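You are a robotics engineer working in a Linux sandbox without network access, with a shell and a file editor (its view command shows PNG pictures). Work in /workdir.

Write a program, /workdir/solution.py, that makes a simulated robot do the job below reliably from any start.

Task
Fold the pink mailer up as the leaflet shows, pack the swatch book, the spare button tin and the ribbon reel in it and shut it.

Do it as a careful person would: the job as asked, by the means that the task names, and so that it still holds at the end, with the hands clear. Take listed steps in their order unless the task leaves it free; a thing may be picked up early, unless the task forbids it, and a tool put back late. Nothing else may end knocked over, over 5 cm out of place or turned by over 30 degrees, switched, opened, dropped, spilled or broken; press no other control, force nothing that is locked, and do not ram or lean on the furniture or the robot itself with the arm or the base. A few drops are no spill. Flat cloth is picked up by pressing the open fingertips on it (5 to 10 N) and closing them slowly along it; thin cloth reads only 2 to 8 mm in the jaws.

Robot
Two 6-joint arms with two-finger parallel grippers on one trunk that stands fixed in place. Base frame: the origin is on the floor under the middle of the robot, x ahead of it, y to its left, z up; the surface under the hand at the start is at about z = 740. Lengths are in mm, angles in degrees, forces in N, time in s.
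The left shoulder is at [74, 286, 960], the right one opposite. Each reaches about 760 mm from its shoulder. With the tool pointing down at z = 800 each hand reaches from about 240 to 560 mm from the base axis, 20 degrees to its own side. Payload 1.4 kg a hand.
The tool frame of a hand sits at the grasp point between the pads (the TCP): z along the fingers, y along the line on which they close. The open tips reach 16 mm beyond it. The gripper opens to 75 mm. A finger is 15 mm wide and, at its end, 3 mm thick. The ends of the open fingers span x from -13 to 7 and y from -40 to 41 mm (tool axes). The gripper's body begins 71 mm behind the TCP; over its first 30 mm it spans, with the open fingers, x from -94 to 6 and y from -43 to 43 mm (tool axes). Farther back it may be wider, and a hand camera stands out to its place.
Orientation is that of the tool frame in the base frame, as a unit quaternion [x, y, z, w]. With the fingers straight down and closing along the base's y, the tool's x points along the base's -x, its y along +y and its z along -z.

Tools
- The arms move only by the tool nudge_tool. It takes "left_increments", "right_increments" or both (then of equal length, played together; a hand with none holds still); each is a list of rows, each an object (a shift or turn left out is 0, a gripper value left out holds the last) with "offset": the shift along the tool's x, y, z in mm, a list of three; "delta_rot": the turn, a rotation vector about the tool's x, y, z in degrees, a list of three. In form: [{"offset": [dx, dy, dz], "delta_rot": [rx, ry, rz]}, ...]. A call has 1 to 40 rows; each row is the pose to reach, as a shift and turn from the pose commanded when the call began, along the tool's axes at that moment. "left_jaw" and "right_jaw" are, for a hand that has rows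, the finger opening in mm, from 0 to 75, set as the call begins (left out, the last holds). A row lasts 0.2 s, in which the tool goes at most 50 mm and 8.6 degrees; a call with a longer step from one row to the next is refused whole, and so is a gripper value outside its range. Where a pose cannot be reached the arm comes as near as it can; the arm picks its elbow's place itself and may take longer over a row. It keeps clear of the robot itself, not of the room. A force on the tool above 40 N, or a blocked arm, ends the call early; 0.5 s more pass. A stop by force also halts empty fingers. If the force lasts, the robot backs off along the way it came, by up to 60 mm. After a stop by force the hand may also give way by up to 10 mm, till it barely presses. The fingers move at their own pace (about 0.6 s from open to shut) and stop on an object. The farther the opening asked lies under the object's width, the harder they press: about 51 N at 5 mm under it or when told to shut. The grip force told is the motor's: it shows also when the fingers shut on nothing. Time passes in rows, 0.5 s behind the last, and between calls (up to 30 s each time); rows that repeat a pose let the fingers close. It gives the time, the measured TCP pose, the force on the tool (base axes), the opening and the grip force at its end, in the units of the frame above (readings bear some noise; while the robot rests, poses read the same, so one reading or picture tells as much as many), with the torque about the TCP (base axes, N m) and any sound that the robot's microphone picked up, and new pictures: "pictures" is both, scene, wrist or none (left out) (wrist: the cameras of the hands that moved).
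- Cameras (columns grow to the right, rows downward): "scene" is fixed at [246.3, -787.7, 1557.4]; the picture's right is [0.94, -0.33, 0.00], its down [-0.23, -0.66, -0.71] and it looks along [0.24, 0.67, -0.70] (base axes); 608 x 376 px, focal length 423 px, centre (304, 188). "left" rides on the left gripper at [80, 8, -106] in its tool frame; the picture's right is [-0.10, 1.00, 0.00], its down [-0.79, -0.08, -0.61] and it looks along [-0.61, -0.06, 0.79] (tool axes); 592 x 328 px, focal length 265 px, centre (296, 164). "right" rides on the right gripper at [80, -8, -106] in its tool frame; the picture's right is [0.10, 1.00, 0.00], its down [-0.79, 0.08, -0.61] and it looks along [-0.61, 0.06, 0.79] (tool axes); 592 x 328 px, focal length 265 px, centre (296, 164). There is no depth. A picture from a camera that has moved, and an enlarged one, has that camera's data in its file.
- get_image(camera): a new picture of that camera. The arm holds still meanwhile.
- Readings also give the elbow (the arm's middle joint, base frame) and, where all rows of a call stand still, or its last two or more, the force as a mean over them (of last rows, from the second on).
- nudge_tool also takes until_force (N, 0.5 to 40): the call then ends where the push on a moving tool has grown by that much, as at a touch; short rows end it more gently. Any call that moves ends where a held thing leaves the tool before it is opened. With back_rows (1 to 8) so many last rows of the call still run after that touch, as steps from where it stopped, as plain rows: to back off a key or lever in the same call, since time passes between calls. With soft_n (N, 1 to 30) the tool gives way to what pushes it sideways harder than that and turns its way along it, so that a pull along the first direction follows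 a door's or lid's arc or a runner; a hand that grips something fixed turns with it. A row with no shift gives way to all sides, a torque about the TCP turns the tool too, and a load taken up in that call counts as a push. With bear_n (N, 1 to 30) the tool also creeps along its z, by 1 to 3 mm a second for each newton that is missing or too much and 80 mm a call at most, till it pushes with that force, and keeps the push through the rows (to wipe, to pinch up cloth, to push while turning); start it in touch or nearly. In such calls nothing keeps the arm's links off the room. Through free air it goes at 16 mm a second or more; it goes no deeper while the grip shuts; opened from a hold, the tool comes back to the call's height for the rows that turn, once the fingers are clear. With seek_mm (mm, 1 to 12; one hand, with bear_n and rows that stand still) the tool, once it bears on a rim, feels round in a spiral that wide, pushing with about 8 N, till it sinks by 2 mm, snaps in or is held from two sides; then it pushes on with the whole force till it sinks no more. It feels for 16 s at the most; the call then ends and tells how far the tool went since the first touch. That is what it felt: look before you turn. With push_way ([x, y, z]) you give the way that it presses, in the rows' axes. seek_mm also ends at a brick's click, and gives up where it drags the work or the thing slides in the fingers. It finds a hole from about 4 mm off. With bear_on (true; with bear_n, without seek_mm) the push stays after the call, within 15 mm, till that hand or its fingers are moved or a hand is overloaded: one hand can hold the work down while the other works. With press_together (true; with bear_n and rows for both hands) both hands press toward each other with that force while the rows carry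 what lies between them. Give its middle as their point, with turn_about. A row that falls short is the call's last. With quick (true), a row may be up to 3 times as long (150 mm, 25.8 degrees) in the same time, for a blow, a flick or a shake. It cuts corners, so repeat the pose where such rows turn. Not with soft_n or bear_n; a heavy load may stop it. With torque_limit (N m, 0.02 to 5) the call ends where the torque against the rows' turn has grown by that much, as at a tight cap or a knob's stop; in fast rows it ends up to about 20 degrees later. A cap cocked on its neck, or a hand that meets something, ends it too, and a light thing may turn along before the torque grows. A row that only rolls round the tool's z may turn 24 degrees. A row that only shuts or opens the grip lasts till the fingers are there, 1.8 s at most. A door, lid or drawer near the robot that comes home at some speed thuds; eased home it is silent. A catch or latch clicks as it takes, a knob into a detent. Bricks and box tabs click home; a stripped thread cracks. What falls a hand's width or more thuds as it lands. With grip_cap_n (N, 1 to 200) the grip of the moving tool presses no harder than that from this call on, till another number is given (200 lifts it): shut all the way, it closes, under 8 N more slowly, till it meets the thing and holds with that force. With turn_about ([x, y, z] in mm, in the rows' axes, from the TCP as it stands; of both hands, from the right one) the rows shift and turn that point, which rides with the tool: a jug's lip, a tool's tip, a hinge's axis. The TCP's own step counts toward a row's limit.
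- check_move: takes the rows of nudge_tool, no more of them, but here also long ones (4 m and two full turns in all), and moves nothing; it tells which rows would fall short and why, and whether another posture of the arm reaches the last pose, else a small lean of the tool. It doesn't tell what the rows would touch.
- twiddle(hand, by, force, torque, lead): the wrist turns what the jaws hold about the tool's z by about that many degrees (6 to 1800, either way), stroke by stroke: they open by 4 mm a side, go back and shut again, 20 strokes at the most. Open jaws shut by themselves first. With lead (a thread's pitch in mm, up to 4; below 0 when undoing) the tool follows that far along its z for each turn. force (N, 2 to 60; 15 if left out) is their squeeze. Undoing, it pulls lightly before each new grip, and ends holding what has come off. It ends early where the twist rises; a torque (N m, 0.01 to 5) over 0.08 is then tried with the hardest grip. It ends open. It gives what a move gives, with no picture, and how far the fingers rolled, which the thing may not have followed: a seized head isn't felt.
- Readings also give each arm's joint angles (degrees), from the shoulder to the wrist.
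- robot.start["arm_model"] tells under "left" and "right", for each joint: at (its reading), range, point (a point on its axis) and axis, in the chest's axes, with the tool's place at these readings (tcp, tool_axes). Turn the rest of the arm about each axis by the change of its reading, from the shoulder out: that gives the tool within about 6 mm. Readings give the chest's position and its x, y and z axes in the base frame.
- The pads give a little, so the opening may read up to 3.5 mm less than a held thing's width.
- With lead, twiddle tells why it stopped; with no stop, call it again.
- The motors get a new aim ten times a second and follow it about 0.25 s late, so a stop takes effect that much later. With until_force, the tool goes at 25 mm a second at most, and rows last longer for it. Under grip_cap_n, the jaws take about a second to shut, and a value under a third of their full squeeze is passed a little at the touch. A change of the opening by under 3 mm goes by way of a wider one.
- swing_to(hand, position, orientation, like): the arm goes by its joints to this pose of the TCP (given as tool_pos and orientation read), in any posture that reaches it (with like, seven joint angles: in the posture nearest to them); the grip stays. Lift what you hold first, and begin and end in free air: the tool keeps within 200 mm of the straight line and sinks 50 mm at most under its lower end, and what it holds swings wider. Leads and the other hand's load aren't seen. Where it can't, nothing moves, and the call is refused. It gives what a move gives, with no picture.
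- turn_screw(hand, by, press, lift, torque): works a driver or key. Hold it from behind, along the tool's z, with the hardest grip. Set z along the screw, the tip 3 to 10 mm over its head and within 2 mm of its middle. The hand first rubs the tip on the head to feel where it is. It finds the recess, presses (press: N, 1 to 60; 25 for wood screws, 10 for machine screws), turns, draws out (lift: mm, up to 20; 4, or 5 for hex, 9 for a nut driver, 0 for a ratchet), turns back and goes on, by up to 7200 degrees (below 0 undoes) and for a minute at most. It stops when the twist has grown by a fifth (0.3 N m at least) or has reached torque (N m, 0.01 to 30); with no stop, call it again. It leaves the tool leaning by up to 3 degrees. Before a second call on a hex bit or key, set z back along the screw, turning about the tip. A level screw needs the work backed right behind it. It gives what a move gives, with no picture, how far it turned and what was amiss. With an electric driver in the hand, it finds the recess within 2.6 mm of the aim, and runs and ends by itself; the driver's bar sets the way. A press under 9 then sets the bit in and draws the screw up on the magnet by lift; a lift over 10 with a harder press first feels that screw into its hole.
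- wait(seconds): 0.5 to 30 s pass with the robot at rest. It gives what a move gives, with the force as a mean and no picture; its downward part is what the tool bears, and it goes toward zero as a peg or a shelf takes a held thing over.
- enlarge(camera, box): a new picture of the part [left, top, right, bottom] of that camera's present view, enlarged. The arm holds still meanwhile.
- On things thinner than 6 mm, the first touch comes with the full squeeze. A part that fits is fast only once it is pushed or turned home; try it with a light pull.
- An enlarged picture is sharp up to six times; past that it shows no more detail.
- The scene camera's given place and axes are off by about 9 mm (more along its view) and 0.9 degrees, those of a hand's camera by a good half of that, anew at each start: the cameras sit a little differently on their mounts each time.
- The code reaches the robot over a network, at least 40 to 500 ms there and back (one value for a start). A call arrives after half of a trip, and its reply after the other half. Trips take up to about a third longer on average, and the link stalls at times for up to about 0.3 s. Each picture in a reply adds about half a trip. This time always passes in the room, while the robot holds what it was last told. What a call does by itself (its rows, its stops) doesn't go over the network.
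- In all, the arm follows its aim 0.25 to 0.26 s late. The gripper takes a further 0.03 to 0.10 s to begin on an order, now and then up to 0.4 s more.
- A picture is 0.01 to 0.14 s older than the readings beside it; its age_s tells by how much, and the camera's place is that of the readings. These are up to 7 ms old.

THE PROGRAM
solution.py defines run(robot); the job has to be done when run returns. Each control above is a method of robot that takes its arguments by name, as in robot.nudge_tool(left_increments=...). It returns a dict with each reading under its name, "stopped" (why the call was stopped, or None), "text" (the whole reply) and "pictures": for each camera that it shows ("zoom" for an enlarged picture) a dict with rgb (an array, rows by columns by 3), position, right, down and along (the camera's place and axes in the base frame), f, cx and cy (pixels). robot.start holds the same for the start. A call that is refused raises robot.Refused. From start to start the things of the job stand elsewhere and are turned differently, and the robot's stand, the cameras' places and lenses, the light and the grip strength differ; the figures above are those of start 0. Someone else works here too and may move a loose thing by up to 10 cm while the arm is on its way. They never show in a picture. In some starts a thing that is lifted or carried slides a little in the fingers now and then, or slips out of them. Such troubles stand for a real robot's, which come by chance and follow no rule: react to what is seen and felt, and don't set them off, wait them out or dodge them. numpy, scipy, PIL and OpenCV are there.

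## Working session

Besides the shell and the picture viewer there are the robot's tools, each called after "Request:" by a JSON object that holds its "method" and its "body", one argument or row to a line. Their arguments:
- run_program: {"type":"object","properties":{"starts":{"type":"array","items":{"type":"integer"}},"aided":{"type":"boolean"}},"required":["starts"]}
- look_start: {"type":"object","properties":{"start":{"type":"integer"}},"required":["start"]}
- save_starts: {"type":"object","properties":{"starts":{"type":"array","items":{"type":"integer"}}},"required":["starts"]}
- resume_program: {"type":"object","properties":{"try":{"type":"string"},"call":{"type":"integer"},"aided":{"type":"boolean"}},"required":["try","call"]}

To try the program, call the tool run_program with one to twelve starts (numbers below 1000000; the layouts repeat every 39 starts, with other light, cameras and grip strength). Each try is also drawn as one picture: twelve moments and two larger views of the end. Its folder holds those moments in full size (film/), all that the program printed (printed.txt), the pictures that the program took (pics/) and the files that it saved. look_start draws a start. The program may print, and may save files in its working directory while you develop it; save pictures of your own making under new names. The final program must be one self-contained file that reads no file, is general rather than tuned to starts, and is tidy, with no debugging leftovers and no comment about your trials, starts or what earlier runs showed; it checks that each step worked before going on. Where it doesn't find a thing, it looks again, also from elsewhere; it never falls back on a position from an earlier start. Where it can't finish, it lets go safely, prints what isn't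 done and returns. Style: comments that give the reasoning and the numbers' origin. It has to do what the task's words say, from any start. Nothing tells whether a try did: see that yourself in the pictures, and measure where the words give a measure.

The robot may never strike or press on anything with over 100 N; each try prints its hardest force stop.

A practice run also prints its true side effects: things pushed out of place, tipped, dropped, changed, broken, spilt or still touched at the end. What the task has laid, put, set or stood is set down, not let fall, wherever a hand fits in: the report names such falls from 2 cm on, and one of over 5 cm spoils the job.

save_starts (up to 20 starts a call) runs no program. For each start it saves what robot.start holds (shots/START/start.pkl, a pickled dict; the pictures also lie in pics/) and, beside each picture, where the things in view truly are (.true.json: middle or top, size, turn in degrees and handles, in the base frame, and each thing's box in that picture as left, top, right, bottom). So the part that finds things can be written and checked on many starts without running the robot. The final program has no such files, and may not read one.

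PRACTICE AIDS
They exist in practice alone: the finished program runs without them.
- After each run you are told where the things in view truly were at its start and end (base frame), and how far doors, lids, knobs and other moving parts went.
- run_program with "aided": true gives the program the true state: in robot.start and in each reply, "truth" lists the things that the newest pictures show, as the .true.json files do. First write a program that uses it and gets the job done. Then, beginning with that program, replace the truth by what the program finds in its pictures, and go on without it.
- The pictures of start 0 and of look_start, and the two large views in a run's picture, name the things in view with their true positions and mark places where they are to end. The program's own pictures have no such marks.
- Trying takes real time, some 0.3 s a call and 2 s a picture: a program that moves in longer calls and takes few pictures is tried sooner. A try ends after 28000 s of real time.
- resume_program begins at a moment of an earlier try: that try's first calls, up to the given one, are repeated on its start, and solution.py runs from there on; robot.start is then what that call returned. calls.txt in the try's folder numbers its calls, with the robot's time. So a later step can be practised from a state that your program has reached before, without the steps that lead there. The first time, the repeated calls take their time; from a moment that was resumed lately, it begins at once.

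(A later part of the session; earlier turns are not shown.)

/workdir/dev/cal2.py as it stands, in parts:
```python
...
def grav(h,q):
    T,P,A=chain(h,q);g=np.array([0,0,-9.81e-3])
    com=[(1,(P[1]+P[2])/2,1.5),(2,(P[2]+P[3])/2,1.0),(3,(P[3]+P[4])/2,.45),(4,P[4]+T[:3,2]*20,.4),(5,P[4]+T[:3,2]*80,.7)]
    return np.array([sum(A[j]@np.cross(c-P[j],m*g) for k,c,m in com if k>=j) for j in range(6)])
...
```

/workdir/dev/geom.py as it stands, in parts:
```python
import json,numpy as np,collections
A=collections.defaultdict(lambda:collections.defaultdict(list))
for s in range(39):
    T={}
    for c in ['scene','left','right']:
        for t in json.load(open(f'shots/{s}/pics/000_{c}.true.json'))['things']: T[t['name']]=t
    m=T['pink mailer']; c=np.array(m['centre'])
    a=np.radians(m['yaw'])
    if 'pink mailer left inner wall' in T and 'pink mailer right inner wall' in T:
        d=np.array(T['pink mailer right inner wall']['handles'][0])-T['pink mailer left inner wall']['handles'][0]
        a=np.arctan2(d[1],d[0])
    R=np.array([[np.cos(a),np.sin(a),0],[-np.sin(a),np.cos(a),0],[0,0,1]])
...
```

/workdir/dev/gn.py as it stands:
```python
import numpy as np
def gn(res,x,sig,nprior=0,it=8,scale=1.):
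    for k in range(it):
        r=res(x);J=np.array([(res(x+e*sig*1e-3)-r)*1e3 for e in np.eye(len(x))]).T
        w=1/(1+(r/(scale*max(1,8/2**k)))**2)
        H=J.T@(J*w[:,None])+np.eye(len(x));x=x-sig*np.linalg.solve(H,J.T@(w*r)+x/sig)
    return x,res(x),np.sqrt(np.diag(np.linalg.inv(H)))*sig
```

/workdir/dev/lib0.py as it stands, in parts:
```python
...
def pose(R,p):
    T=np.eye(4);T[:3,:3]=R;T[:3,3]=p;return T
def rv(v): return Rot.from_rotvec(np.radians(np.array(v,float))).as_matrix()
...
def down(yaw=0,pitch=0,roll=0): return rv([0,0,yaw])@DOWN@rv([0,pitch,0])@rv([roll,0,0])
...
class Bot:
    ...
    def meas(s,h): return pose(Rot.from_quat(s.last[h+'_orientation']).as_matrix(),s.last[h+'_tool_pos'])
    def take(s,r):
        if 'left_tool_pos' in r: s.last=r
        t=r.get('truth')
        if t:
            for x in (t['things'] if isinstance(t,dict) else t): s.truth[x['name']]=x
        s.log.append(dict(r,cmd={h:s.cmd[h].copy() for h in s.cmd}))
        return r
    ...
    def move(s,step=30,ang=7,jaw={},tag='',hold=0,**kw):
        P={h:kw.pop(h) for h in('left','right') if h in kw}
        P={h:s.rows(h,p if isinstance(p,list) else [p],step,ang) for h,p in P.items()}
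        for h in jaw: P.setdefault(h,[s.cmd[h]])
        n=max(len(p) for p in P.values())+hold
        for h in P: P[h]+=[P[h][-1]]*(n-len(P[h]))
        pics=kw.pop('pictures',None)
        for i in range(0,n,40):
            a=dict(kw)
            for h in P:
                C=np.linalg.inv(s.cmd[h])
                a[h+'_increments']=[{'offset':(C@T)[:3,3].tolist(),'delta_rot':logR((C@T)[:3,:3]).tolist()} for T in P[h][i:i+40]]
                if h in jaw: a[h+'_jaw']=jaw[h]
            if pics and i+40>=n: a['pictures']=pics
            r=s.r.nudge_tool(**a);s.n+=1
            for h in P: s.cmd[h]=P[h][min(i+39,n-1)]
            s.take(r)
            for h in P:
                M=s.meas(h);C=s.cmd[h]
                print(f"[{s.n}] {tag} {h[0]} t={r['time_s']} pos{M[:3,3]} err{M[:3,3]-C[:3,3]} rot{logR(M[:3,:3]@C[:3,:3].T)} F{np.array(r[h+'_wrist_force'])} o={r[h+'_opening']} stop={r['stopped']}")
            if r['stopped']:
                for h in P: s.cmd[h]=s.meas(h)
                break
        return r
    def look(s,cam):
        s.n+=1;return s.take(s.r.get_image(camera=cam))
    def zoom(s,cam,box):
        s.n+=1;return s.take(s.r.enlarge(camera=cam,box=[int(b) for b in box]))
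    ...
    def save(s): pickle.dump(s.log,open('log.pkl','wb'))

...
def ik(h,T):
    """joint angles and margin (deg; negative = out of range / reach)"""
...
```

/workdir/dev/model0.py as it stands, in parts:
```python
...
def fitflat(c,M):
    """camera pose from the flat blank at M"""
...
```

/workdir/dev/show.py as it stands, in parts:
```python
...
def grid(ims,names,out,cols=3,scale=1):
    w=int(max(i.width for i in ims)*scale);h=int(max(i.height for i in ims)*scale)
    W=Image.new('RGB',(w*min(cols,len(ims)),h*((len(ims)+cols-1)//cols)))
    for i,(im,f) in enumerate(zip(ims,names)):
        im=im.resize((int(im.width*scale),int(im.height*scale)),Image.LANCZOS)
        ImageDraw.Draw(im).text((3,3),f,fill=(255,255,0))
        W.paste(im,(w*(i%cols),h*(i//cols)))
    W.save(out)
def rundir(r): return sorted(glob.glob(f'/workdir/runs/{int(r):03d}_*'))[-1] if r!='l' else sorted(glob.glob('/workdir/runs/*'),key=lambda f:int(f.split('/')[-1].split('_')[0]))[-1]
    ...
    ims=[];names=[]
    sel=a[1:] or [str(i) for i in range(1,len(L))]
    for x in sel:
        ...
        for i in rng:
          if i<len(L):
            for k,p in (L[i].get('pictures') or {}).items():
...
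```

View /workdir/dev/a.png

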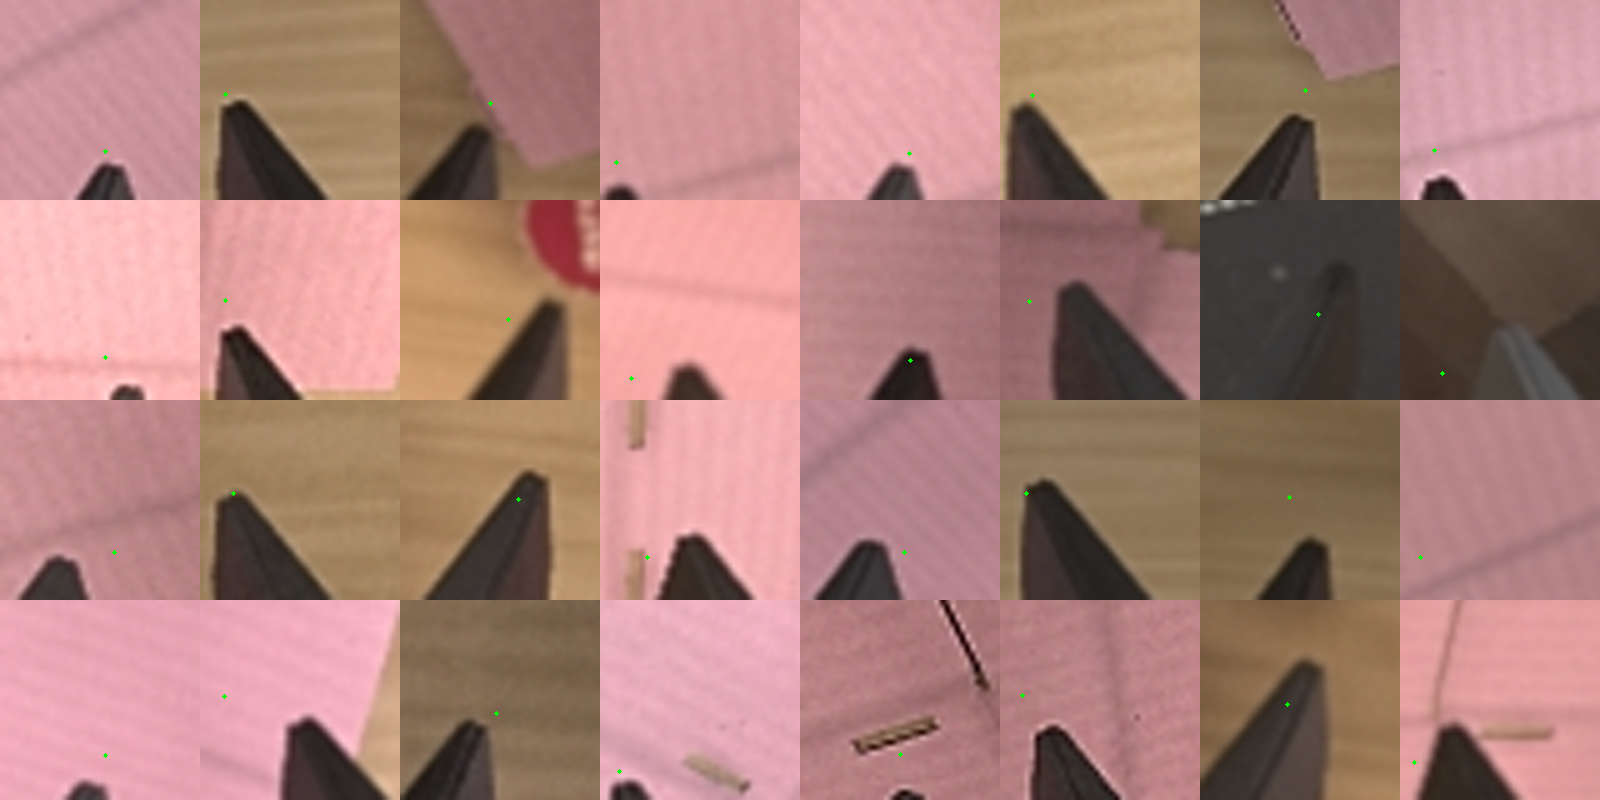

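```bash
cd /workdir; sed -i 's/^                print(f"\[{s.n}\]/                say(f"[{s.n}]/' dev/lib0.py; cat >> dev/lib0.py <<'E'
def say(*a):
    with open('log.txt','a') as f: print(*a,file=f)
E
cat > solution.py <<'E'
import sys,os
sys.path.insert(0,'/workdir/dev')
from lib0 import *
def run(robot):
    b=Bot(robot); b.scene=c=robot.start['pictures']['scene']
    try: go(b,robot)
    finally: b.save()
def go(b,robot):
    P=np.array([400,-230,880.])
    b.move(left=pose(down(30),[330,400,1000]),right=pose(down(0),P))
    best=None
    for k in range(0,360,10):
        v=np.array([-.35,0,.94]);v/=np.linalg.norm(v)
        Q=Rot.align_vectors([[0,-1,0]],[v])[0].as_matrix();R=rv([0,-k,0])@Q
        T=pose(R,np.array([400,170,875])-R@[80,8,-106]);mm=ik('left',T)[1]
        if best is None or mm>best[0]: best=(mm,T)
    T=best[1]
    b.take(robot.swing_to(hand='left',position=T[:3,3].tolist(),orientation=Rot.from_matrix(T[:3,:3]).as_quat().tolist()));b.n+=1
    b.cmd['left']=b.meas('left')
    for yaw,jaw in((0,0),(90,0),(90,75)):
        b.move(right=pose(down(yaw),P),jaw={'right':jaw},hold=5)
        c=b.look('left')['pictures']['left']
        for dz,w in((25,80),(0,40)):
            d=P+[12*(yaw==0),0,dz]-c['position'];z=d@c['along'];u=c['cx']+c['f']*(d@c['right'])/z;v=c['cy']+c['f']*(d@c['down'])/z
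            b.zoom('left',[max(0,u-w),max(0,v-w*.55),u+w,v+w*.55])
E
```

```text
(no output)
```

Request:
{"method": "run_program", "body": {
  "starts": [6]
}}

```text
start 6: the program ran to its end; ended at 17 s after 14 calls; force stops 0; side effects: none; picture: runs/008_start6/film.png
truly, at the start (base frame, mm): pink mailer middle [420.0, -69.0, 741.0], turned -56.0 degrees; swatch book middle [352.0, 321.0, 748.0], turned -46.0 degrees; pink mailer inside top [423.0, -67.0, 743.0], turned -56.0 degrees; spare button tin middle [318.0, -422.0, 748.0], turned 166.0 degrees; ribbon reel middle [492.0, -421.0, 748.0], turned 71.0 degrees; pink mailer left front ear middle [280.0, -25.0, 741.0], turned to -0.0 degrees (shut 90.0, open 0.0); pink mailer left wall top middle [325.0, 72.0, 741.0], turned to 0.0 degrees (shut 90.0, open 0.0); pink mailer right front ear middle [408.0, -216.0, 741.0], turned to -0.0 degrees (shut 90.0, open 0.0); pink mailer left outer wall middle [347.0, 38.0, 741.0], turned to -0.0 degrees (shut 90.0, open 0.0); pink mailer left inner wall middle [303.0, 104.0, 741.0], turned to 0.0 degrees (shut 90.0, open 0.0); pink mailer front wall middle [343.0, -121.0, 741.0], turned to -0.0 degrees (shut 90.0, open 0.0); pink mailer left back ear middle [431.0, 77.0, 741.0], turned to 0.0 degrees (shut 90.0, open 0.0); pink mailer right outer wall middle [493.0, -177.0, 741.0], turned to -0.0 degrees (shut 90.0, open 0.0); pink mailer right wall top middle [515.0, -210.0, 741.0], turned to 0.0 degrees (shut 90.0, open 0.0); pink mailer right inner wall middle [537.0, -243.0, 741.0], turned to 0.0 degrees (shut 90.0, open 0.0); pink mailer back wall middle [497.0, -17.0, 741.0], turned to -0.0 degrees (shut 90.0, open 0.0)
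truly, at the end (base frame, mm): pink mailer middle [420.0, -69.0, 741.0], turned -56.0 degrees; swatch book middle [352.0, 321.0, 748.0], turned -46.0 degrees; pink mailer inside top [423.0, -67.0, 743.0], turned -56.0 degrees; spare button tin middle [318.0, -422.0, 748.0], turned 166.0 degrees; ribbon reel middle [492.0, -421.0, 748.0], turned 71.0 degrees; pink mailer right front ear middle [408.0, -216.0, 741.0], turned to -0.0 degrees (shut 90.0, open 0.0); pink mailer left outer wall middle [347.0, 38.0, 741.0], turned to -0.0 degrees (shut 90.0, open 0.0); pink mailer right outer wall middle [493.0, -177.0, 741.0], turned to -0.0 degrees (shut 90.0, open 0.0); pink mailer left wall top middle [325.0, 72.0, 741.0], turned to 0.0 degrees (shut 90.0, open 0.0); pink mailer left back ear middle [431.0, 77.0, 741.0], turned to 0.0 degrees (shut 90.0, open 0.0); pink mailer right wall top middle [515.0, -210.0, 741.0], turned to 0.0 degrees (shut 90.0, open 0.0); pink mailer front wall middle [343.0, -121.0, 741.0], turned to -0.0 degrees (shut 90.0, open 0.0); pink mailer left inner wall middle [303.0, 104.0, 741.0], turned to 0.0 degrees (shut 90.0, open 0.0); pink mailer right inner wall middle [537.0, -243.0, 741.0], turned to 0.0 degrees (shut 90.0, open 0.0); pink mailer left front ear middle [280.0, -25.0, 741.0], turned to -0.0 degrees (shut 90.0, open 0.0); pink mailer back wall middle [497.0, -17.0, 741.0], turned to -0.0 degrees (shut 90.0, open 0.0)
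truly, parts that move: pink mailer left front ear turns from 90 (shut) to 0 (open) degrees: -0 at the start, -0 to -0 on the way, -0 at the end; pink mailer left wall top turns from 90 (shut) to 0 (open) degrees: 0 at the start, 0 to 0 on the way, 0 at the end; pink mailer right front ear turns from 90 (shut) to 0 (open) degrees: -0 at the start, -0 to -0 on the way, -0 at the end; pink mailer left outer wall turns from 90 (shut) to 0 (open) degrees: -0 at the start, -0 to -0 on the way, -0 at the end; pink mailer left inner wall turns from 90 (shut) to 0 (open) degrees: 0 at the start, 0 to 0 on the way, 0 at the end; pink mailer front wall turns from 90 (shut) to 0 (open) degrees: -0 at the start, -0 to -0 on the way, -0 at the end; pink mailer left back ear turns from 90 (shut) to 0 (open) degrees: 0 at the start, 0 to 0 on the way, 0 at the end; pink mailer right outer wall turns from 90 (shut) to 0 (open) degrees: -0 at the start, -0 to -0 on the way, -0 at the end
```

```bash
cd /workdir; python3 - <<'E'
import sys;sys.path.insert(0,'dev')
from show import *
import numpy as np
L=pickle.load(open(rundir('l')+'/log.pkl','rb'))
Z=[r['pictures']['zoom'] for r in L if 'zoom' in (r.get('pictures') or {})]
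print([round(z['f']) for z in Z])
grid([Image.fromarray((255*(z['rgb']/255)**.5).astype('u1')) for z in Z],list('012345'),'dev/a.png',2,1.2)
E
```

```text
[980, 1960, 980, 1960, 980, 1960]
```

View /workdir/dev/a.png

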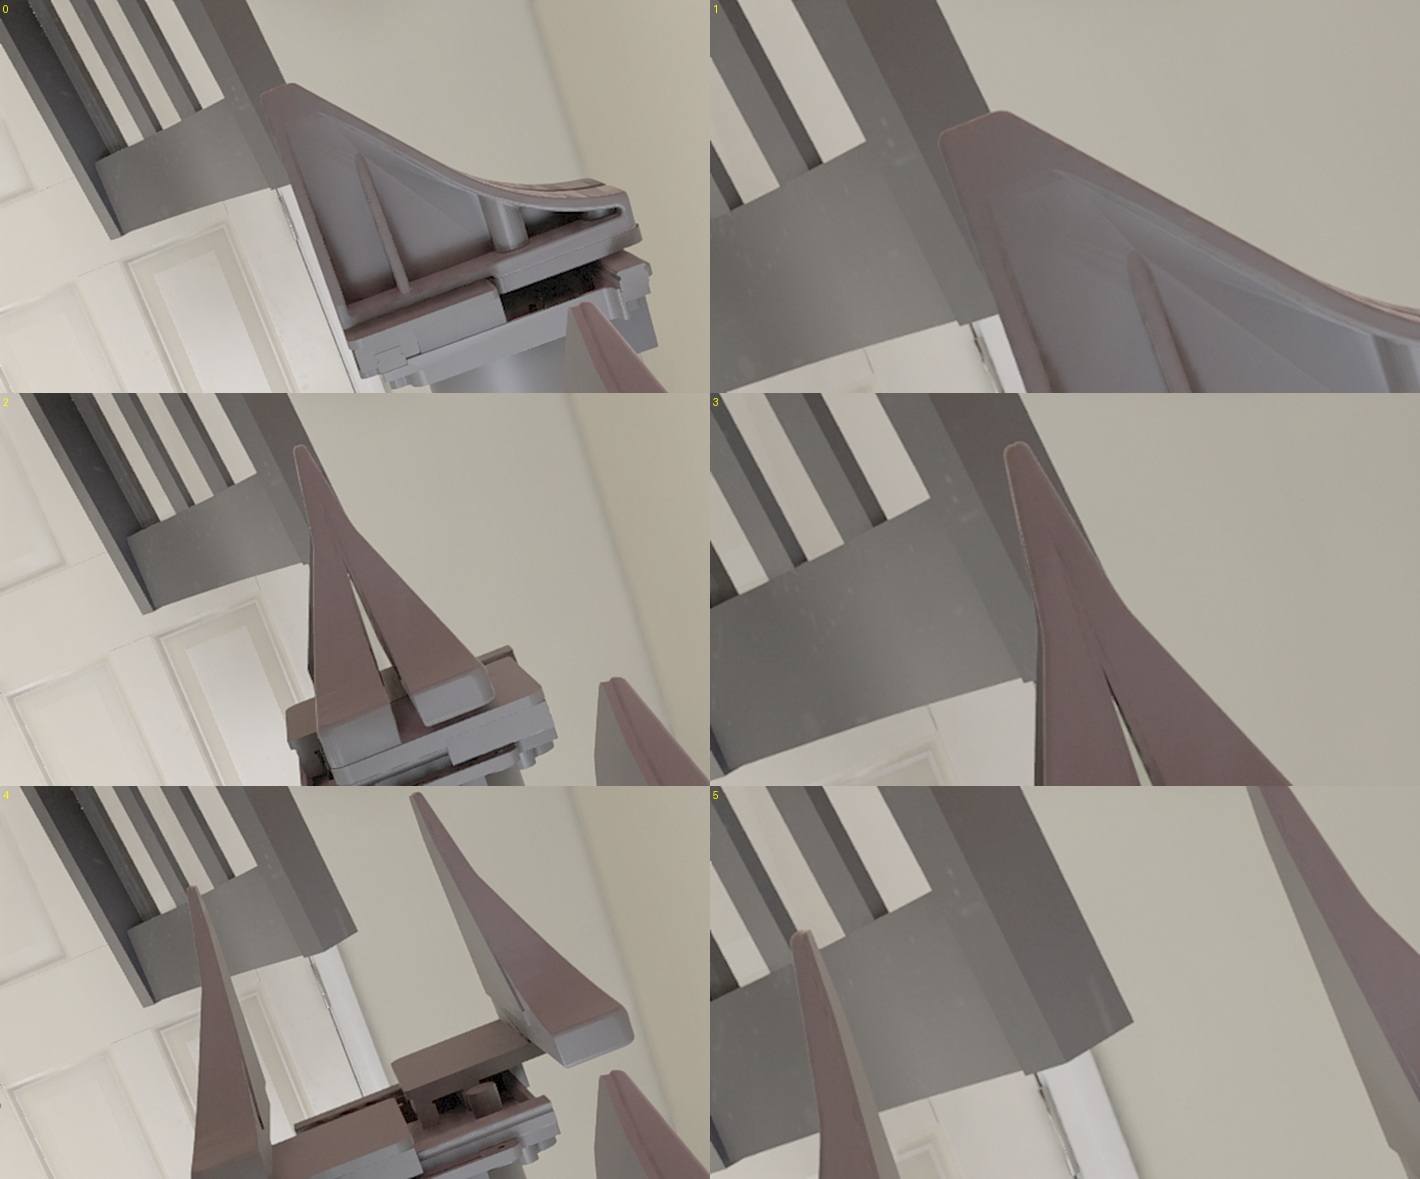

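```bash
cd /workdir
cat > dev/fric.py <<'E'
import sys;sys.path.insert(0,'/workdir/dev')
from cal2 import *
for run in('007_start1','007_start20'):
  L=pickle.load(open(f'/workdir/runs/{run}/log.pkl','rb'))
  for h in SIDE:
    E=[];S=[];G=[]
    for a,r in zip(L[:-1],L[1:]):
        if h not in (r.get('pictures') or {}) or 'left_tool_pos' not in a: continue
        qa=ik(h,a['cmd'][h])[0];qc=ik(h,r['cmd'][h])[0];E.append(qc-q6(r,h));S.append(np.where(abs(qc-qa)>2,np.sign(qc-qa),0));G.append(grav(h,qc))
    E,S,G=map(np.array,(E,S,G));o=[]
    for j in range(6):
        k=S[:,j]!=0;A=np.c_[S[k,j],G[k,j],np.ones(k.sum())];c=np.linalg.lstsq(A,E[k,j],rcond=None)[0];o.append([*c,np.median(abs(E[k,j]-A@c))*1.48,G[:,j].mean()])
    print(run,h);print(np.array(o).T)
E
python3 dev/fric.py
```

```text
007_start1 left
[[ 0.31  0.81  0.64  0.39  0.41  0.46]
 [ 0.   -0.03  0.05 -0.31 -0.54 -0.  ]
 [-0.    0.32 -0.54  0.2  -0.01 -0.09]
 [ 0.1   0.15  0.2   0.2   0.15  0.15]
 [ 0.    7.71  4.97  0.16  0.1   0.  ]]
007_start1 right
[[ 0.27  0.56  0.58  0.31  0.52  0.41]
 [ 0.    0.02  0.06 -0.08  0.64  0.  ]
 [-0.07 -0.07 -0.41  0.04 -0.24 -0.09]
 [ 0.12  0.17  0.21  0.21  0.26  0.14]
 [ 0.    7.2   4.99  0.21  0.06 -0.  ]]
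007_start20 left
[[ 0.23  0.6   0.55  0.39  0.44  0.39]
 [ 0.    0.    0.14 -0.2  -0.62 -0.  ]
 [ 0.03 -0.05 -0.81  0.08  0.1  -0.11]
 [ 0.16  0.19  0.26  0.24  0.15  0.23]
 [ 0.    7.49  4.96  0.15  0.1   0.  ]]
007_start20 right
[[ 0.21  0.6   0.54  0.33  0.39  0.47]
 [ 0.   -0.01 -0.02 -0.1  -0.65  0.  ]
 [-0.07 -0.    0.14 -0.07 -0.1  -0.  ]
 [ 0.12  0.16  0.24  0.2   0.17  0.18]
 [ 0.    7.04  4.95  0.22  0.08 -0.  ]]
```

```bash
mkdir -p /workdir/src; cd /workdir; cat > src/a_geom.py <<'E'
import math

import cv2
import numpy as np
from scipy.spatial.transform import Rotation

# ---------------------------------------------------------------- geometry helpers

EX, EY, EZ = np.eye(3)


def rot(vector):
    """Rotation matrix of a rotation vector in degrees."""
    return cv2.Rodrigues(np.radians(np.asarray(vector, float)))[0]


def rotvec(matrix):
    return np.degrees(Rotation.from_matrix(matrix[:3, :3]).as_rotvec())


def pose(matrix=None, origin=(0, 0, 0)):
    out = np.eye(4)
    if matrix is not None:
        out[:3, :3] = matrix
    out[:3, 3] = origin
    return out


def inverse(frame):
    return pose(frame[:3, :3].T, -frame[:3, :3].T @ frame[:3, 3])


def apply(frame, points):
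    return np.asarray(points, float) @ frame[:3, :3].T + frame[:3, 3]


def shifted(frame, shift):
    return pose(frame[:3, :3], frame[:3, 3] + shift)


def turn_about(point, vector):
    matrix = rot(vector)
    return pose(matrix, point - matrix @ point)


def unit(vector):
    vector = np.asarray(vector, float)
    return vector / np.linalg.norm(vector, axis=-1, keepdims=True)


def wrap(angle):
    return (angle + 180) % 360 - 180


def sind(angle):
    return math.sin(math.radians(angle))


def cosd(angle):
    return math.cos(math.radians(angle))


def between(first, second, share):
    step = rotvec(first[:3, :3].T @ second[:3, :3])
    return pose(first[:3, :3] @ rot(share * step), first[:3, 3] + share * (second[:3, 3] - first[:3, 3]))


def distance(first, second):
    """How far two poses lie apart: (mm, degrees)."""
    return (np.linalg.norm(first[:3, 3] - second[:3, 3]),
            np.linalg.norm(rotvec(first[:3, :3].T @ second[:3, :3])))


class Trouble(Exception):
    """A step did not work and cannot be mended."""
E
cat > src/b_arm.py <<'E'


# ---------------------------------------------------------------- arm model

# Link lengths and joint ranges are those of robot.start["arm_model"].
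SIDES = {"left": 1, "right": -1}
JOINT_RANGE = np.array([[-148, 173], [-88, 118], [22, 175], [-88, 88], [2, 178], [-118, 118.]])
UPPER_ARM, FOREARM, FOREARM_RISE, WRIST, HAND, HAND_OFFSET = 264, 245, 60, 74, 166.3, 44
TOOL_AT_ZERO = np.array([[0, 0, 1.], [0, 1, 0], [-1, 0, 0]])
DOWN = np.diag([-1., 1, -1])
TIP = 16                                    # the fingertips reach this far beyond the TCP
# Degrees by which friction keeps each joint behind its aim, and the joints' stiffness in N mm a degree.
FRICTION_LAG = np.array([0.25, 0.6, 0.55, 0.35, 0.42, 0.42])
STIFFNESS = np.radians([80e3, 80e3, 80e3, 10e3, 10e3, 10e3])
# One sigma of what is unknown of an arm: joint zeros (deg), camera mount (deg, mm), sag (deg a N m),
# play under gravity (deg), link lengths (mm), stand (deg, mm), play behind the last motion (deg).
ARM_SIGMA = np.r_[0.7, 0.8, 1.2, 4, 2, 4, [0.5] * 3, [3.5] * 3, 0.07, 0.2, 0.5, 0.8, 0.06, 0.1, 0.15, 0.15,
                  [2] * 3, 0.4, 0.6, 0.2, 12, 6, 3, [0.06] * 6]
PLAY = np.array([0.15, 0.05, 0.02, 0.05, 0.1, 0.1])


def chain(side, q, stretch=(0, 0, 0)):
    """Tool pose, and a point on and the direction of each joint's axis."""
    foot = np.array([60, 300. * side, 960])
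    turned = rot([0, 0, -side * q[0]])
    shoulder = foot + 20 * turned[:, 0]
    across = turned[:, 1]
    elbow = shoulder + turned @ rot([0, q[1], 0]) @ [0, 0, UPPER_ARM + stretch[0]]
    wrist = elbow + turned @ rot([0, q[1] + q[2] - 90, 0]) @ [FOREARM + stretch[1], 0, FOREARM_RISE]
    pitched = turned @ rot([0, q[1] + q[2] + q[3] - 90, 0])
    knuckle = wrist + (WRIST + stretch[2]) * pitched[:, 0]
    hand = pitched @ rot([0, 0, side * (q[4] - 90)]) @ rot([-side * q[5], 0, 0])
    tool = pose(hand @ TOOL_AT_ZERO, knuckle + hand @ [HAND, 0, -HAND_OFFSET])
    return (tool, np.array([foot, shoulder, elbow, wrist, knuckle, knuckle]),
            np.array([-side * EZ, across, across, across, side * pitched[:, 2], -side * hand[:, 0]]))


def joints_for(side, tool):
    """Joint angles for a tool pose (elbow up), and the room left to the nearest limit (below 0: out of reach)."""
    knuckle = tool[:3, 3] - HAND * tool[:3, 2] - HAND_OFFSET * tool[:3, 0] - [60, 300 * side, 960]
    azimuth = math.atan2(knuckle[1], knuckle[0])
    hand = rot([0, 0, -math.degrees(azimuth)]) @ tool[:3, :3] @ TOOL_AT_ZERO.T
    yaw = math.asin(max(-1, min(1, hand[1, 0])))
    pitch = (math.atan2(-hand[2, 0], hand[0, 0]) + math.pi / 2) % (2 * math.pi) - math.pi / 2
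    roll = math.atan2(-hand[1, 2], hand[1, 1])
    out = math.hypot(knuckle[0], knuckle[1]) - 20 - WRIST * math.cos(pitch)
    up = knuckle[2] + WRIST * math.sin(pitch)
    reach, lower = math.hypot(out, up), math.hypot(FOREARM, FOREARM_RISE)
    bend = math.acos(max(-1, min(1, (reach ** 2 - UPPER_ARM ** 2 - lower ** 2) / (2 * UPPER_ARM * lower))))
    shoulder = math.atan2(out, up) - math.atan2(lower * math.sin(bend), UPPER_ARM + lower * math.cos(bend))
    elbow = bend + math.atan2(FOREARM_RISE, FOREARM)
    q = np.degrees([-side * azimuth, shoulder, elbow, pitch - shoulder - elbow + math.pi / 2,
                    math.pi / 2 + side * yaw, -side * roll])
    room = min((q - JOINT_RANGE[:, 0]).min(), (JOINT_RANGE[:, 1] - q).min())
    return q, room - max(0, reach - UPPER_ARM - lower)


def gravity_torque(side, q):
    """Rough torque of the links' weight on each joint in N m; only its course with the posture matters."""
    tool, at, axes = chain(side, q)
    centres = np.array([(at[1] + at[2]) / 2, (at[2] + at[3]) / 2, (at[3] + at[4]) / 2,
                        at[4] + 20 * tool[:3, 2], at[4] + 80 * tool[:3, 2]])
    weights = 9.81e-3 * np.array([1.5, 1.0, 0.45, 0.4, 0.7])
    levers = np.array([weights[j - 1:] @ (centres[j - 1:] - at[j]) for j in range(1, 5)])
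    return axes[1:5, 1] * levers[:, 0] - axes[1:5, 0] * levers[:, 1]


def true_pose(side, q, errors, way=0, load=None):
    """Where the tool really is at the motor angles q, if the arm has these errors (see ARM_SIGMA)."""
    load = gravity_torque(side, q) if load is None else load
    real = q + errors[:6] + (errors[29:35] - PLAY) * way
    real[1:5] += errors[12:16] * load + errors[16:20] * np.tanh(load / 0.15)
    stand = shifted(turn_about(np.array([60, 300. * side, 960]), errors[23:26]), errors[26:29])
    return stand @ chain(side, real, errors[20:23])[0]


def camera_mount(side, errors):
    """The hand camera (x right, y down, z along) in the tool frame: the stated mount plus its error."""
    along = unit([-0.609, -0.060 * side, 0.791])
    right = unit([-0.098 * side, 0.995, 0])
    stated = pose(np.c_[right, np.cross(along, right), along], [79.6, 7.8 * side, -106])
    return stated @ pose(rot(errors[6:9]), errors[9:12])


def hand_pose(tip, yaw=0, lean=(0, 0), finger=(0, 0)):
    """Tool pose that has the point `finger` (tool x, y) of the fingers' end at `tip`.

    At yaw 0 the camera is on the -x side; lean is the way (x, y) and the angle by which the wrist leans over.
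    """
    axes = rot([-lean[1], lean[0], 0]) @ rot([0, 0, yaw]) @ DOWN
    return pose(axes, np.asarray(tip, float) - axes @ [finger[0], finger[1], TIP])


class Arm:
    """One arm: what it was told, what it reads, and the errors that turn readings into true poses."""

    def __init__(self, name, reading):
        self.name, self.side = name, SIDES[name]
        self.errors = np.zeros(len(ARM_SIGMA))
        self.read(reading)
        self.aim = self.q.copy()            # the joint angles of the commanded pose
        self.goal = self.q.copy()           # the same without the lead that makes up for friction
        self.way = np.zeros(6)              # the way each joint went last
        self.jaw = self.opening

    def read(self, reading):
        stated = pose(Rotation.from_quat(reading[self.name + "_orientation"]).as_matrix(),
                      reading[self.name + "_tool_pos"])
        self.q = joints_for(self.side, stated)[0]
        self.opening = reading[self.name + "_opening"]

    def pose_at(self, q):
        return true_pose(self.side, q, self.errors)

    @property
    def pose(self):
        return true_pose(self.side, self.q, self.errors, self.way)

    @property
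    def tip(self):
        return apply(self.pose, [0, 0, TIP])

    @property
    def target(self):
        return self.pose_at(self.goal)

    def solve(self, tool):
        """Motor angles that truly bring the tool to this pose, and their room."""
        stated = tool
        for _ in range(3):
            stated = stated @ inverse(self.pose_at(joints_for(self.side, stated)[0])) @ tool
        return joints_for(self.side, stated)

    def force(self):
        """The force with which the fingertips push, from how far the joints stand off their aim."""
        tool, at, axes = chain(self.side, self.q)
        levers = np.radians(np.cross(axes, apply(tool, [0, 0, TIP]) - at))
        scale = np.radians(1) * STIFFNESS
        return np.linalg.lstsq(levers / (scale * FRICTION_LAG)[:, None], (self.goal - self.q) / FRICTION_LAG,
                               rcond=None)[0]
E
cat > src/c_motion.py <<'E'


# ---------------------------------------------------------------- moving

class Robot:
    """Both arms, moved along paths of true poses."""

    def __init__(self, robot):
        self.robot = robot
        self.arms = {name: Arm(name, robot.start) for name in SIDES}
        self.left, self.right = self.arms["left"], self.arms["right"]
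        self.sounds = []

    def call(self, tool, **arguments):
        reply = getattr(self.robot, tool)(**arguments)
        if "left_tool_pos" in reply:
            for arm in self.arms.values():
                arm.read(reply)
        self.sounds += [str(value) for key, value in reply.items() if "sound" in key or "hear" in key]
        return reply

    def line(self, arm, poses, step=25, turn=6):
        """Joint angles for rows along straight lines through these poses."""
        rows, last = [], arm.target
        for goal in poses:
            far, angle = distance(last, goal)
            count = max(1, math.ceil(max(far / step, angle / turn) - 1e-3))
            for k in range(count):
                q, room = arm.solve(between(last, goal, (k + 1) / count))
                if room < 1:
                    raise Trouble(f"the {arm.name} hand cannot reach {np.round(goal[:3, 3])}")
                rows.append(q)
            last = goal
        return rows

    def play(self, rows, jaws=None, rest=0, **options):
        """Send rows of joint angles, {arm: rows}; each joint is led by its friction lag."""
        jaws = jaws or {}
        rows = {**{arm: [arm.goal] for arm in jaws}, **rows}
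        count = max(map(len, rows.values())) + rest
        for first in range(0, count, 40):
            arguments = dict(options)
            for arm, path in rows.items():
                back, steps = inverse(chain(arm.side, arm.aim)[0]), []
                for k in range(first, min(count, first + 40)):
                    q = path[min(k, len(path) - 1)]
                    arm.way = np.clip(arm.way + (q - arm.goal) / 0.15, -1, 1)
                    arm.goal, arm.aim = q, q + FRICTION_LAG * arm.way
                    step = back @ chain(arm.side, arm.aim)[0]
                    steps.append({"offset": step[:3, 3].tolist(), "delta_rot": rotvec(step).tolist()})
                arguments[arm.name + "_increments"] = steps
                if arm in jaws:
                    arm.jaw = arguments[arm.name + "_jaw"] = float(jaws[arm])
            reply = self.call("nudge_tool", **arguments)
            if reply["stopped"] or any("hand" in key and "camera" not in key for key in reply):
                for arm in rows:
                    arm.aim, arm.goal, arm.way = arm.q.copy(), arm.q.copy(), np.zeros(6)
                raise Trouble("a move ended early: " + str(reply["stopped"] or [k for k in reply if "hand" in k]))

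    def move(self, arm, *poses, step=25, turn=6, jaw=None, rest=0, **options):
        self.play({arm: self.line(arm, poses, step, turn)}, None if jaw is None else {arm: jaw}, rest, **options)

    def grip(self, arm, jaw, **options):
        self.play({}, {arm: jaw}, rest=3, **options)

    def swing(self, arm, goal, **options):
        q = arm.solve(goal)[0]
        far = distance(arm.target, goal)
        count = int(max(np.abs(q - arm.goal).max() / 4.5, far[0] / 30, far[1] / 6)) + 1
        self.play({arm: [arm.goal + (q - arm.goal) * (k + 1) / count for k in range(count)]}, **options)
E
cat > dev/harness.py <<'E'
"""dev harness: logging + checkpoints"""
import pickle,os,sys,glob,time
import numpy as np
from PIL import Image
np.set_printoptions(precision=1,suppress=True,linewidth=220)
def say(*a):
    with open('log.txt','a') as f: print(*a,file=f)
class Proxy:
    def __init__(s,robot,n=0):
        s._r=robot;s.start=robot.start;s.Refused=robot.Refused;s.n=n;s.log={n:robot.start};s.truth={};s._take(robot.start);s.hook=None
    def _take(s,r):
        for x in r.get('truth') or []: s.truth[x['name'].replace('pink mailer','').strip()]=dict(x,n=s.n)
    def __getattr__(s,name):
        if name.startswith('_'): raise AttributeError(name)
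        def f(**k):
            r=getattr(s._r,name)(**k);s.n+=1;s.log[s.n]=dict(r,tool=name);s._take(r)
            return r
        return f
    def save(s): pickle.dump(s.log,open('log.pkl','wb'))
E
cat > dev/build.py <<'E'
import glob
open('/workdir/dev/core.py','w').write(''.join(open(f).read() for f in sorted(glob.glob('/workdir/src/*.py'))))
E
python3 dev/build.py
python3 - <<'E'
import re
s=open('/workdir/dev/show.py').read()
s=s.replace("sel=a[1:] or [str(i) for i in range(1,len(L))]","L=L if isinstance(L,dict) else dict(enumerate(L))\n    sel=a[1:] or [str(i) for i in list(L)[1:]]").replace("if i<len(L):","if i in L:")
open('/workdir/dev/show.py','w').write(s)
E
cat > dev/tipfit.py <<'E'
# silhouettes of the fingers in start pictures: find top points, average 3D
import sys;sys.path.insert(0,'/workdir/dev')
from core import *
import pickle
np.set_printoptions(precision=2,suppress=True,linewidth=220)
def find_tip(c,u0):
    lum=c['rgb'].astype('f4').mean(-1);x,y=int(u0[0]),int(u0[1])
    p=cv2.resize(lum[y-22:y+26,x-22:x+22],None,fx=6,fy=6,interpolation=cv2.INTER_CUBIC)
    if np.percentile(p[:36],5)<85: return None
    thr=(np.median(p[:60])+np.percentile(p,4))/2
    n,lab=cv2.connectedComponents((p<thr).astype('u1'));k=np.bincount(lab[-1][lab[-1]>0],minlength=2).argmax()
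    if k==0: return None
    m=lab==k;top=np.argmax(m.any(1));xs=np.nonzero(m[top+9])[0]
    if top<10 or len(xs)>60: return None
    return np.array([x-22+(xs.mean()+.5)/6,y-22+(top)/6])
out={}
for s in range(39):
    d=pickle.load(open(f'shots/{s}/start.pkl','rb'))
    for h,sd in SIDES.items():
        c=d['pictures'][h];X=camera_mount(sd,np.zeros(35));U=[]
        for y in(-38.5,38.5):
            p=apply(inverse(X),[6,y,16]);U.append(find_tip(c,p[:2]/p[2]*c['f']+[296,164]))
        if all(u is not None for u in U): out.setdefault(h,[]).append(np.ravel(U))
for h,sd in SIDES.items():
    U=np.array(out[h]);print(h,len(U),U.mean(0),U.std(0));X=camera_mount(sd,np.zeros(35))
    for u,y in zip(U.mean(0).reshape(2,2),(-38.5,38.5)):
        r=X[:3,:3]@np.r_[(u-[296,164])/264.8,1];print(X[:3,3]+r*(15.6-X[2,3])/r[2])
E
python3 dev/tipfit.py
```

```text
left 39 [226.07 141.78 370.32 129.21] [6.54 5.56 6.81 6.12]
[  4.96 -37.86  15.6 ]
[ 5.21 39.83 15.6 ]
right 28 [222.95 127.94 367.01 141.07] [7.27 5.58 6.27 5.95]
[  6.05 -39.11  15.6 ]
[ 5.46 38.33 15.6 ]
```

```bash
cd /workdir; cat > src/d_blank.py <<'E'


# ---------------------------------------------------------------- the mailer

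# The mailer's frame: origin in the middle of the floor's card, x to the right wall, y to the lid, z up.
# All measures are those of the die-cut blank, in mm.
TABLE = 740
CARD = 2.8
HALF_X, HALF_Y, HEIGHT = 93.2, 56.5, 73


class Panel:
    def __init__(self, parent, pivot, axis, outline):
        self.parent = parent
        self.pivot, self.axis = np.array([*pivot, 0.]), np.array([*axis, 0.])
        self.outline = np.array(outline, float)     # counter-clockwise, as it lies in the flat blank


def make_panels():
    def mirrored(half):
        return half + [(-x, y) for x, y in half[::-1]]

    panels = {
        "floor": Panel(None, (0, 0), (0, 0), mirrored([(93.2, -56.5), (93.2, 56.5)])),
        "front": Panel("floor", (0, -56.5), (-1, 0),
                       mirrored([(0.1, -118.3), (7.8, -121.5), (11, -129.3), (90.7, -129.3), (90.7, -56.5)])),
        "back": Panel("floor", (0, 56.5), (1, 0), mirrored([(90.6, 56.5), (90.6, 129.6)])),
        "lid": Panel("back", (0, 129.6), (1, 0), mirrored([(83, 129.6), (83, 239.2)])),
        "tuck": Panel("lid", (0, 239.2), (1, 0), mirrored(
            [(77.7, 239.2), (77.7, 283.5), (76, 291.8), (71.3, 299), (64.2, 303.9), (55.8, 305.6)])),
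    }
    ear = [(90, 59.8), (138.9, 59.8), (142.9, 63.8), (142.9, 111.5), (117.5, 125.7), (90, 127.4)]
    for end, sign in (("R", 1), ("L", -1)):
        for name, parent, outline in (
                ("back ear", "back", ear),
                ("front ear", "front", [(x, -y) for x, y in ear[::-1]]),
                ("outer", "floor", [(93.2, -56.3), (98.2, -57.9), (166.4, -57.9), (166.4, 57.9), (98.2, 57.9),
                                    (93.2, 56.3)]),
                ("top", "outer " + end, [(166.4, -53.9), (173.2, -53.9), (173.2, 53.9), (166.4, 53.9)]),
                ("inner", "top " + end, [(173.2, -53.9), (245, -50.6), (245, 50.6), (173.2, 53.9)]),
                ("wing", "lid", [(82, 132.2), (92.3, 133.6), (103.4, 137.6), (115.9, 145.4), (132.5, 161.1),
                                 (146.4, 178.5), (146.4, 210), (82, 232.8)])):
            panels[f"{name} {end}"] = Panel(parent, (sign * outline[0][0], 0), (0, -sign),
                                            [(sign * x, y) for x, y in outline][::sign])
    return panels


PANELS = make_panels()
HINGES = [name for name in PANELS if name != "floor"]


def panel_frames(angles):
    """For each panel the map from its place in the flat blank to its place when folded by these angles."""
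    frames = {"floor": np.eye(4)}
    for name in HINGES:
        panel = PANELS[name]
        frames[name] = frames[panel.parent] @ turn_about(panel.pivot, panel.axis * angles.get(name, 0))
    return frames


def box_pose(x, y, yaw):
    return pose(rot([0, 0, yaw]), [x, y, TABLE + CARD / 2])
E
python3 dev/build.py
cat > dev/expcal.py <<'E'
from core import *
import core
from harness import say
import model0
def find_tip(c,u0):
    lum=c['rgb'].astype('f4').mean(-1);x,y=int(u0[0]),int(u0[1])
    p=cv2.resize(lum[y-22:y+26,x-22:x+22],None,fx=6,fy=6,interpolation=cv2.INTER_CUBIC)
    if np.percentile(p[:36],5)<85: return None
    thr=(np.median(p[:60])+np.percentile(p,4))/2
    n,lab=cv2.connectedComponents((p<thr).astype('u1'));k=np.bincount(lab[-1][lab[-1]>0],minlength=2).argmax()
    if k==0: return None
    m=lab==k;top=np.argmax(m.any(1));xs=np.nonzero(m[top+9])[0]
    if top<10 or len(xs)>60: return None
    return np.array([x-22+(xs.mean()+.5)/6,y-22+(top)/6])
from gn import gn
TIPS=np.array([[5.4,-38.8,15.6],[5.4,38.8,15.6]])
def pj(C,P): p=apply(inverse(C),P);return p[...,:2]/p[...,2:]*264.8+[296,164]
def calibrate(B,M,n=14):
    rng=np.random.default_rng(1)
    park={h:hand_pose([330,430*SIDES[h],935],30*SIDES[h]) for h in SIDES}
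    for h,a in B.arms.items(): B.swing(a,park[h])
    o,_=model0.outline();P=apply(M,np.c_[o,0*o[:,0]])
    for h,a in B.arms.items():
        X=camera_mount(a.side,a.errors);D=[];tips=[]
        while len(D)<n:
            ax=rng.normal(size=2);ax*=rng.uniform(0,45)/np.linalg.norm(ax)
            T=hand_pose([rng.uniform(240,520),rng.uniform(-100,250)*a.side,rng.uniform(810,920)],rng.uniform(-60,130)*-a.side,ax)
            q,mm=a.solve(T)
            if mm<10: continue
            path=[chain(a.side,a.goal+(q-a.goal)*t)[0] for t in np.linspace(0,1,12)]
            if min(p[2,3] for p in path)<815 or min((p@X)[0,3] for p in path)<190 or min(p[0,3] for p in path)<220: continue
            u=pj(T@X,P);vis=(u[:,0]>0)&(u[:,0]<592)&(u[:,1]>0)&(u[:,1]<np.where(abs(u[:,0]-296)<80,280,170))
            if vis.sum()<190: continue
            B.swing(a,T,rest=2);c=B.call('get_image',camera=h)['pictures'][h]
            C,k,e=model0.fitflat(c,M);Pp,tg,m=model0.fitflat.obs
            say('cal',h,k,e,a.goal-a.q)
            D.append((a.q.copy(),a.way.copy(),Pp[::2],tg[::2]+.5,m[::2],gravity_torque(a.side,a.q),e))
            U=[find_tip(c,u) for u in pj(X,TIPS)]
            if all(u is not None for u in U): tips.append(U)
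        tp=np.median(tips,0);say(tp,np.std(tips,0),len(tips))
        def res(x):
            X=camera_mount(a.side,x)
            return np.concatenate([((pj(true_pose(a.side,q,x,w,g)@X,Pp)-tg)*m).sum(1)*.5 for q,w,Pp,tg,m,g,e in D if e<.45]+[np.tile((pj(X,TIPS)-tp).ravel(),10)])
        x,r,sd=gn(res,np.zeros(35),ARM_SIGMA);say(h,'rms',2*1.48*np.median(abs(r)),x)
        B.swing(a,park[h]);a.errors=x
E
cat > dev/exp.py <<'E'
from core import *
import core,harness,pickle,os
from harness import say
class DB(Robot):
    """dev robot: logs every move"""
    def play(s,rows,jaws=None,rest=0,**o):
        try: Robot.play(s,rows,jaws,rest,**o)
        finally:
            r=s.robot.log[s.robot.n]
            for a in set(rows)|set(jaws or {}):
                Mi=inverse(s.M) if hasattr(s,'M') else np.eye(4)
                say(f"[{s.robot.n}] {getattr(s,'tag','')} {a.name[0]} tip{apply(Mi,a.tip)} off{Mi[:3,:3]@(a.tip-apply(a.target,[0,0,TIP]))} F{Mi[:3,:3]@a.force()} Fr{Mi[:3,:3]@np.array(r[a.name+'_wrist_force'])} o{a.opening}",r['stopped'] or '',*s.sounds);s.sounds.clear()
    def W(s,tip,yaw=0,lean=(0,0),finger=(0,0)):
        """hand pose in the mailer frame (yaw 0: camera to the front)"""
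        return s.M@hand_pose(tip,yaw+90,lean,finger)
    def see(s,p=(0,0,30),w=230,*cams):
        c=s.scene;d=apply(s.M,p)-c['position'];z=d@c['along']
        u=c['cx']+c['f']*(d@c['right'])/z;v=c['cy']+c['f']*(d@c['down'])/z;k=w*c['f']/z
        s.call('enlarge',camera='scene',box=[int(x) for x in(max(0,u-k),max(0,v-k*.62),min(608,u+k),min(376,v+k*.62))]);n0=s.robot.n
        for cam in cams: s.call('get_image',camera=cam)
        T=s.robot.truth
        m=T['']
        say(f'   SEE {n0}: box',m['centre'],m['yaw'],m['tilt'],{k.replace('right ','R').replace('left ','L').replace(' wall',''):round(v['now']) for k,v in T.items() if 'now' in v and v['n']>=n0 and abs(v['now'])>.6})
    def ckpt(s,name):
        r=s.robot;s.robot=None;pickle.dump((r.n,s,r.truth),open(f'ck_{name}.pkl','wb'));s.robot=r;say('CKPT',name,r.n);print('CKPT',name,r.n)
def begin(robot,ck=None):
    if ck is None:
        B=DB(harness.Proxy(robot));B.scene={k:v for k,v in robot.start['pictures']['scene'].items() if k!='rgb'};return B
    import glob
    n,B,tr=pickle.load(open(sorted(glob.glob(f'/workdir/runs/{ck[0]:03d}_*/ck_{ck[1]}.pkl'))[-1],'rb'));B.robot=harness.Proxy(robot,n);B.robot.truth=tr;B.left=B.arms['left'];B.right=B.arms['right'];return B
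E
cat > solution.py <<'E'
import sys
sys.path.insert(0,'/workdir/dev')
from exp import *
import expcal
def run(robot):
    B=begin(robot)
    try:
        M=box_pose(354.3,-68.8,-74.8)
        expcal.calibrate(B,M);B.M=M
        B.ckpt('cal')
    finally: B.robot.save()
E
python3 - <<'E'
import json,numpy as np,sys
sys.path.insert(0,'/workdir/dev')
src='''
import json,numpy as np
LOC={'':(0,0),'right outer wall':(130.0,0),'left outer wall':(-130,0),'right wall top':(169.9,0),'left wall top':(-169.9,0),'right inner wall':(209.05,0),'left inner wall':(-209.05,0),'front wall':(0,-92.9),'back wall':(0,93),'right front ear':(115.2,-91.6),'left front ear':(-115.2,-91.6),'right back ear':(115.2,91.6),'left back ear':(-115.2,91.6),'left lid wing':(-109.1,184),'right lid wing':(109.1,184),'lid':(0,184.5)}
def true_box(s):
    T={}
    for c in ['scene','left','right']:
        for t in json.load(open(f'/workdir/shots/{s}/pics/000_{c}.true.json'))['things']: T[t['name'].replace('pink mailer','').strip()]=t
    a=np.array([complex(*LOC[k]) for k in LOC if k in T]);b=np.array([complex(*T[k]['centre'][:2]) for k in LOC if k in T])
    r=np.vdot(a-a.mean(),b-b.mean());r/=abs(r);c=b.mean()-r*a.mean()
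    return c.real,c.imag,np.degrees(np.angle(r))
'''
open('/workdir/dev/truebox.py','w').write(src)
from truebox import *
for s in (4,1,20,33,14,15): print(s,np.round(true_box(s),2))
E
```

```text
4 [354.21 -69.44 -74.6 ]
1 [345.07 -17.01 -91.34]
20 [320.52   0.92 -87.56]
33 [382.74  30.56 -82.3 ]
14 [ 400.19   16.07 -103.89]
15 [359.34  20.64 -78.26]
```

```bash
cd /workdir; python3 - <<'E'
import pickle,numpy as np
for s in (1,9,13,14,15,20,26,27,33,36):
    d=pickle.load(open(f'shots/{s}/start.pkl','rb'));c=d['pictures']['scene'];print(s,c['position'],c['f'])
E
sed -i 's/M=box_pose(354.3,-68.8,-74.8)/import truebox;M=box_pose(*truebox.true_box(15))/' solution.py
```

```text
1 [-180.6  921.  2223.4] 516.5
9 [ 120.1  -99.9 1828.1] 368.4
13 [  248.4 -1051.2  1760.6] 516.5
14 [ -26.3  621.3 1986.2] 471.7
15 [ 299.6 -949.9 1235.6] 516.5
20 [ 159.8 -973.7 1086.7] 516.5
26 [-308.2 -920.  1672.6] 516.5
27 [ 249.2  568.2 1552.7] 388.2
33 [-124.3 -751.3 1887.5] 516.5
36 [ 322.8  713.3 1411.2] 459.1
```

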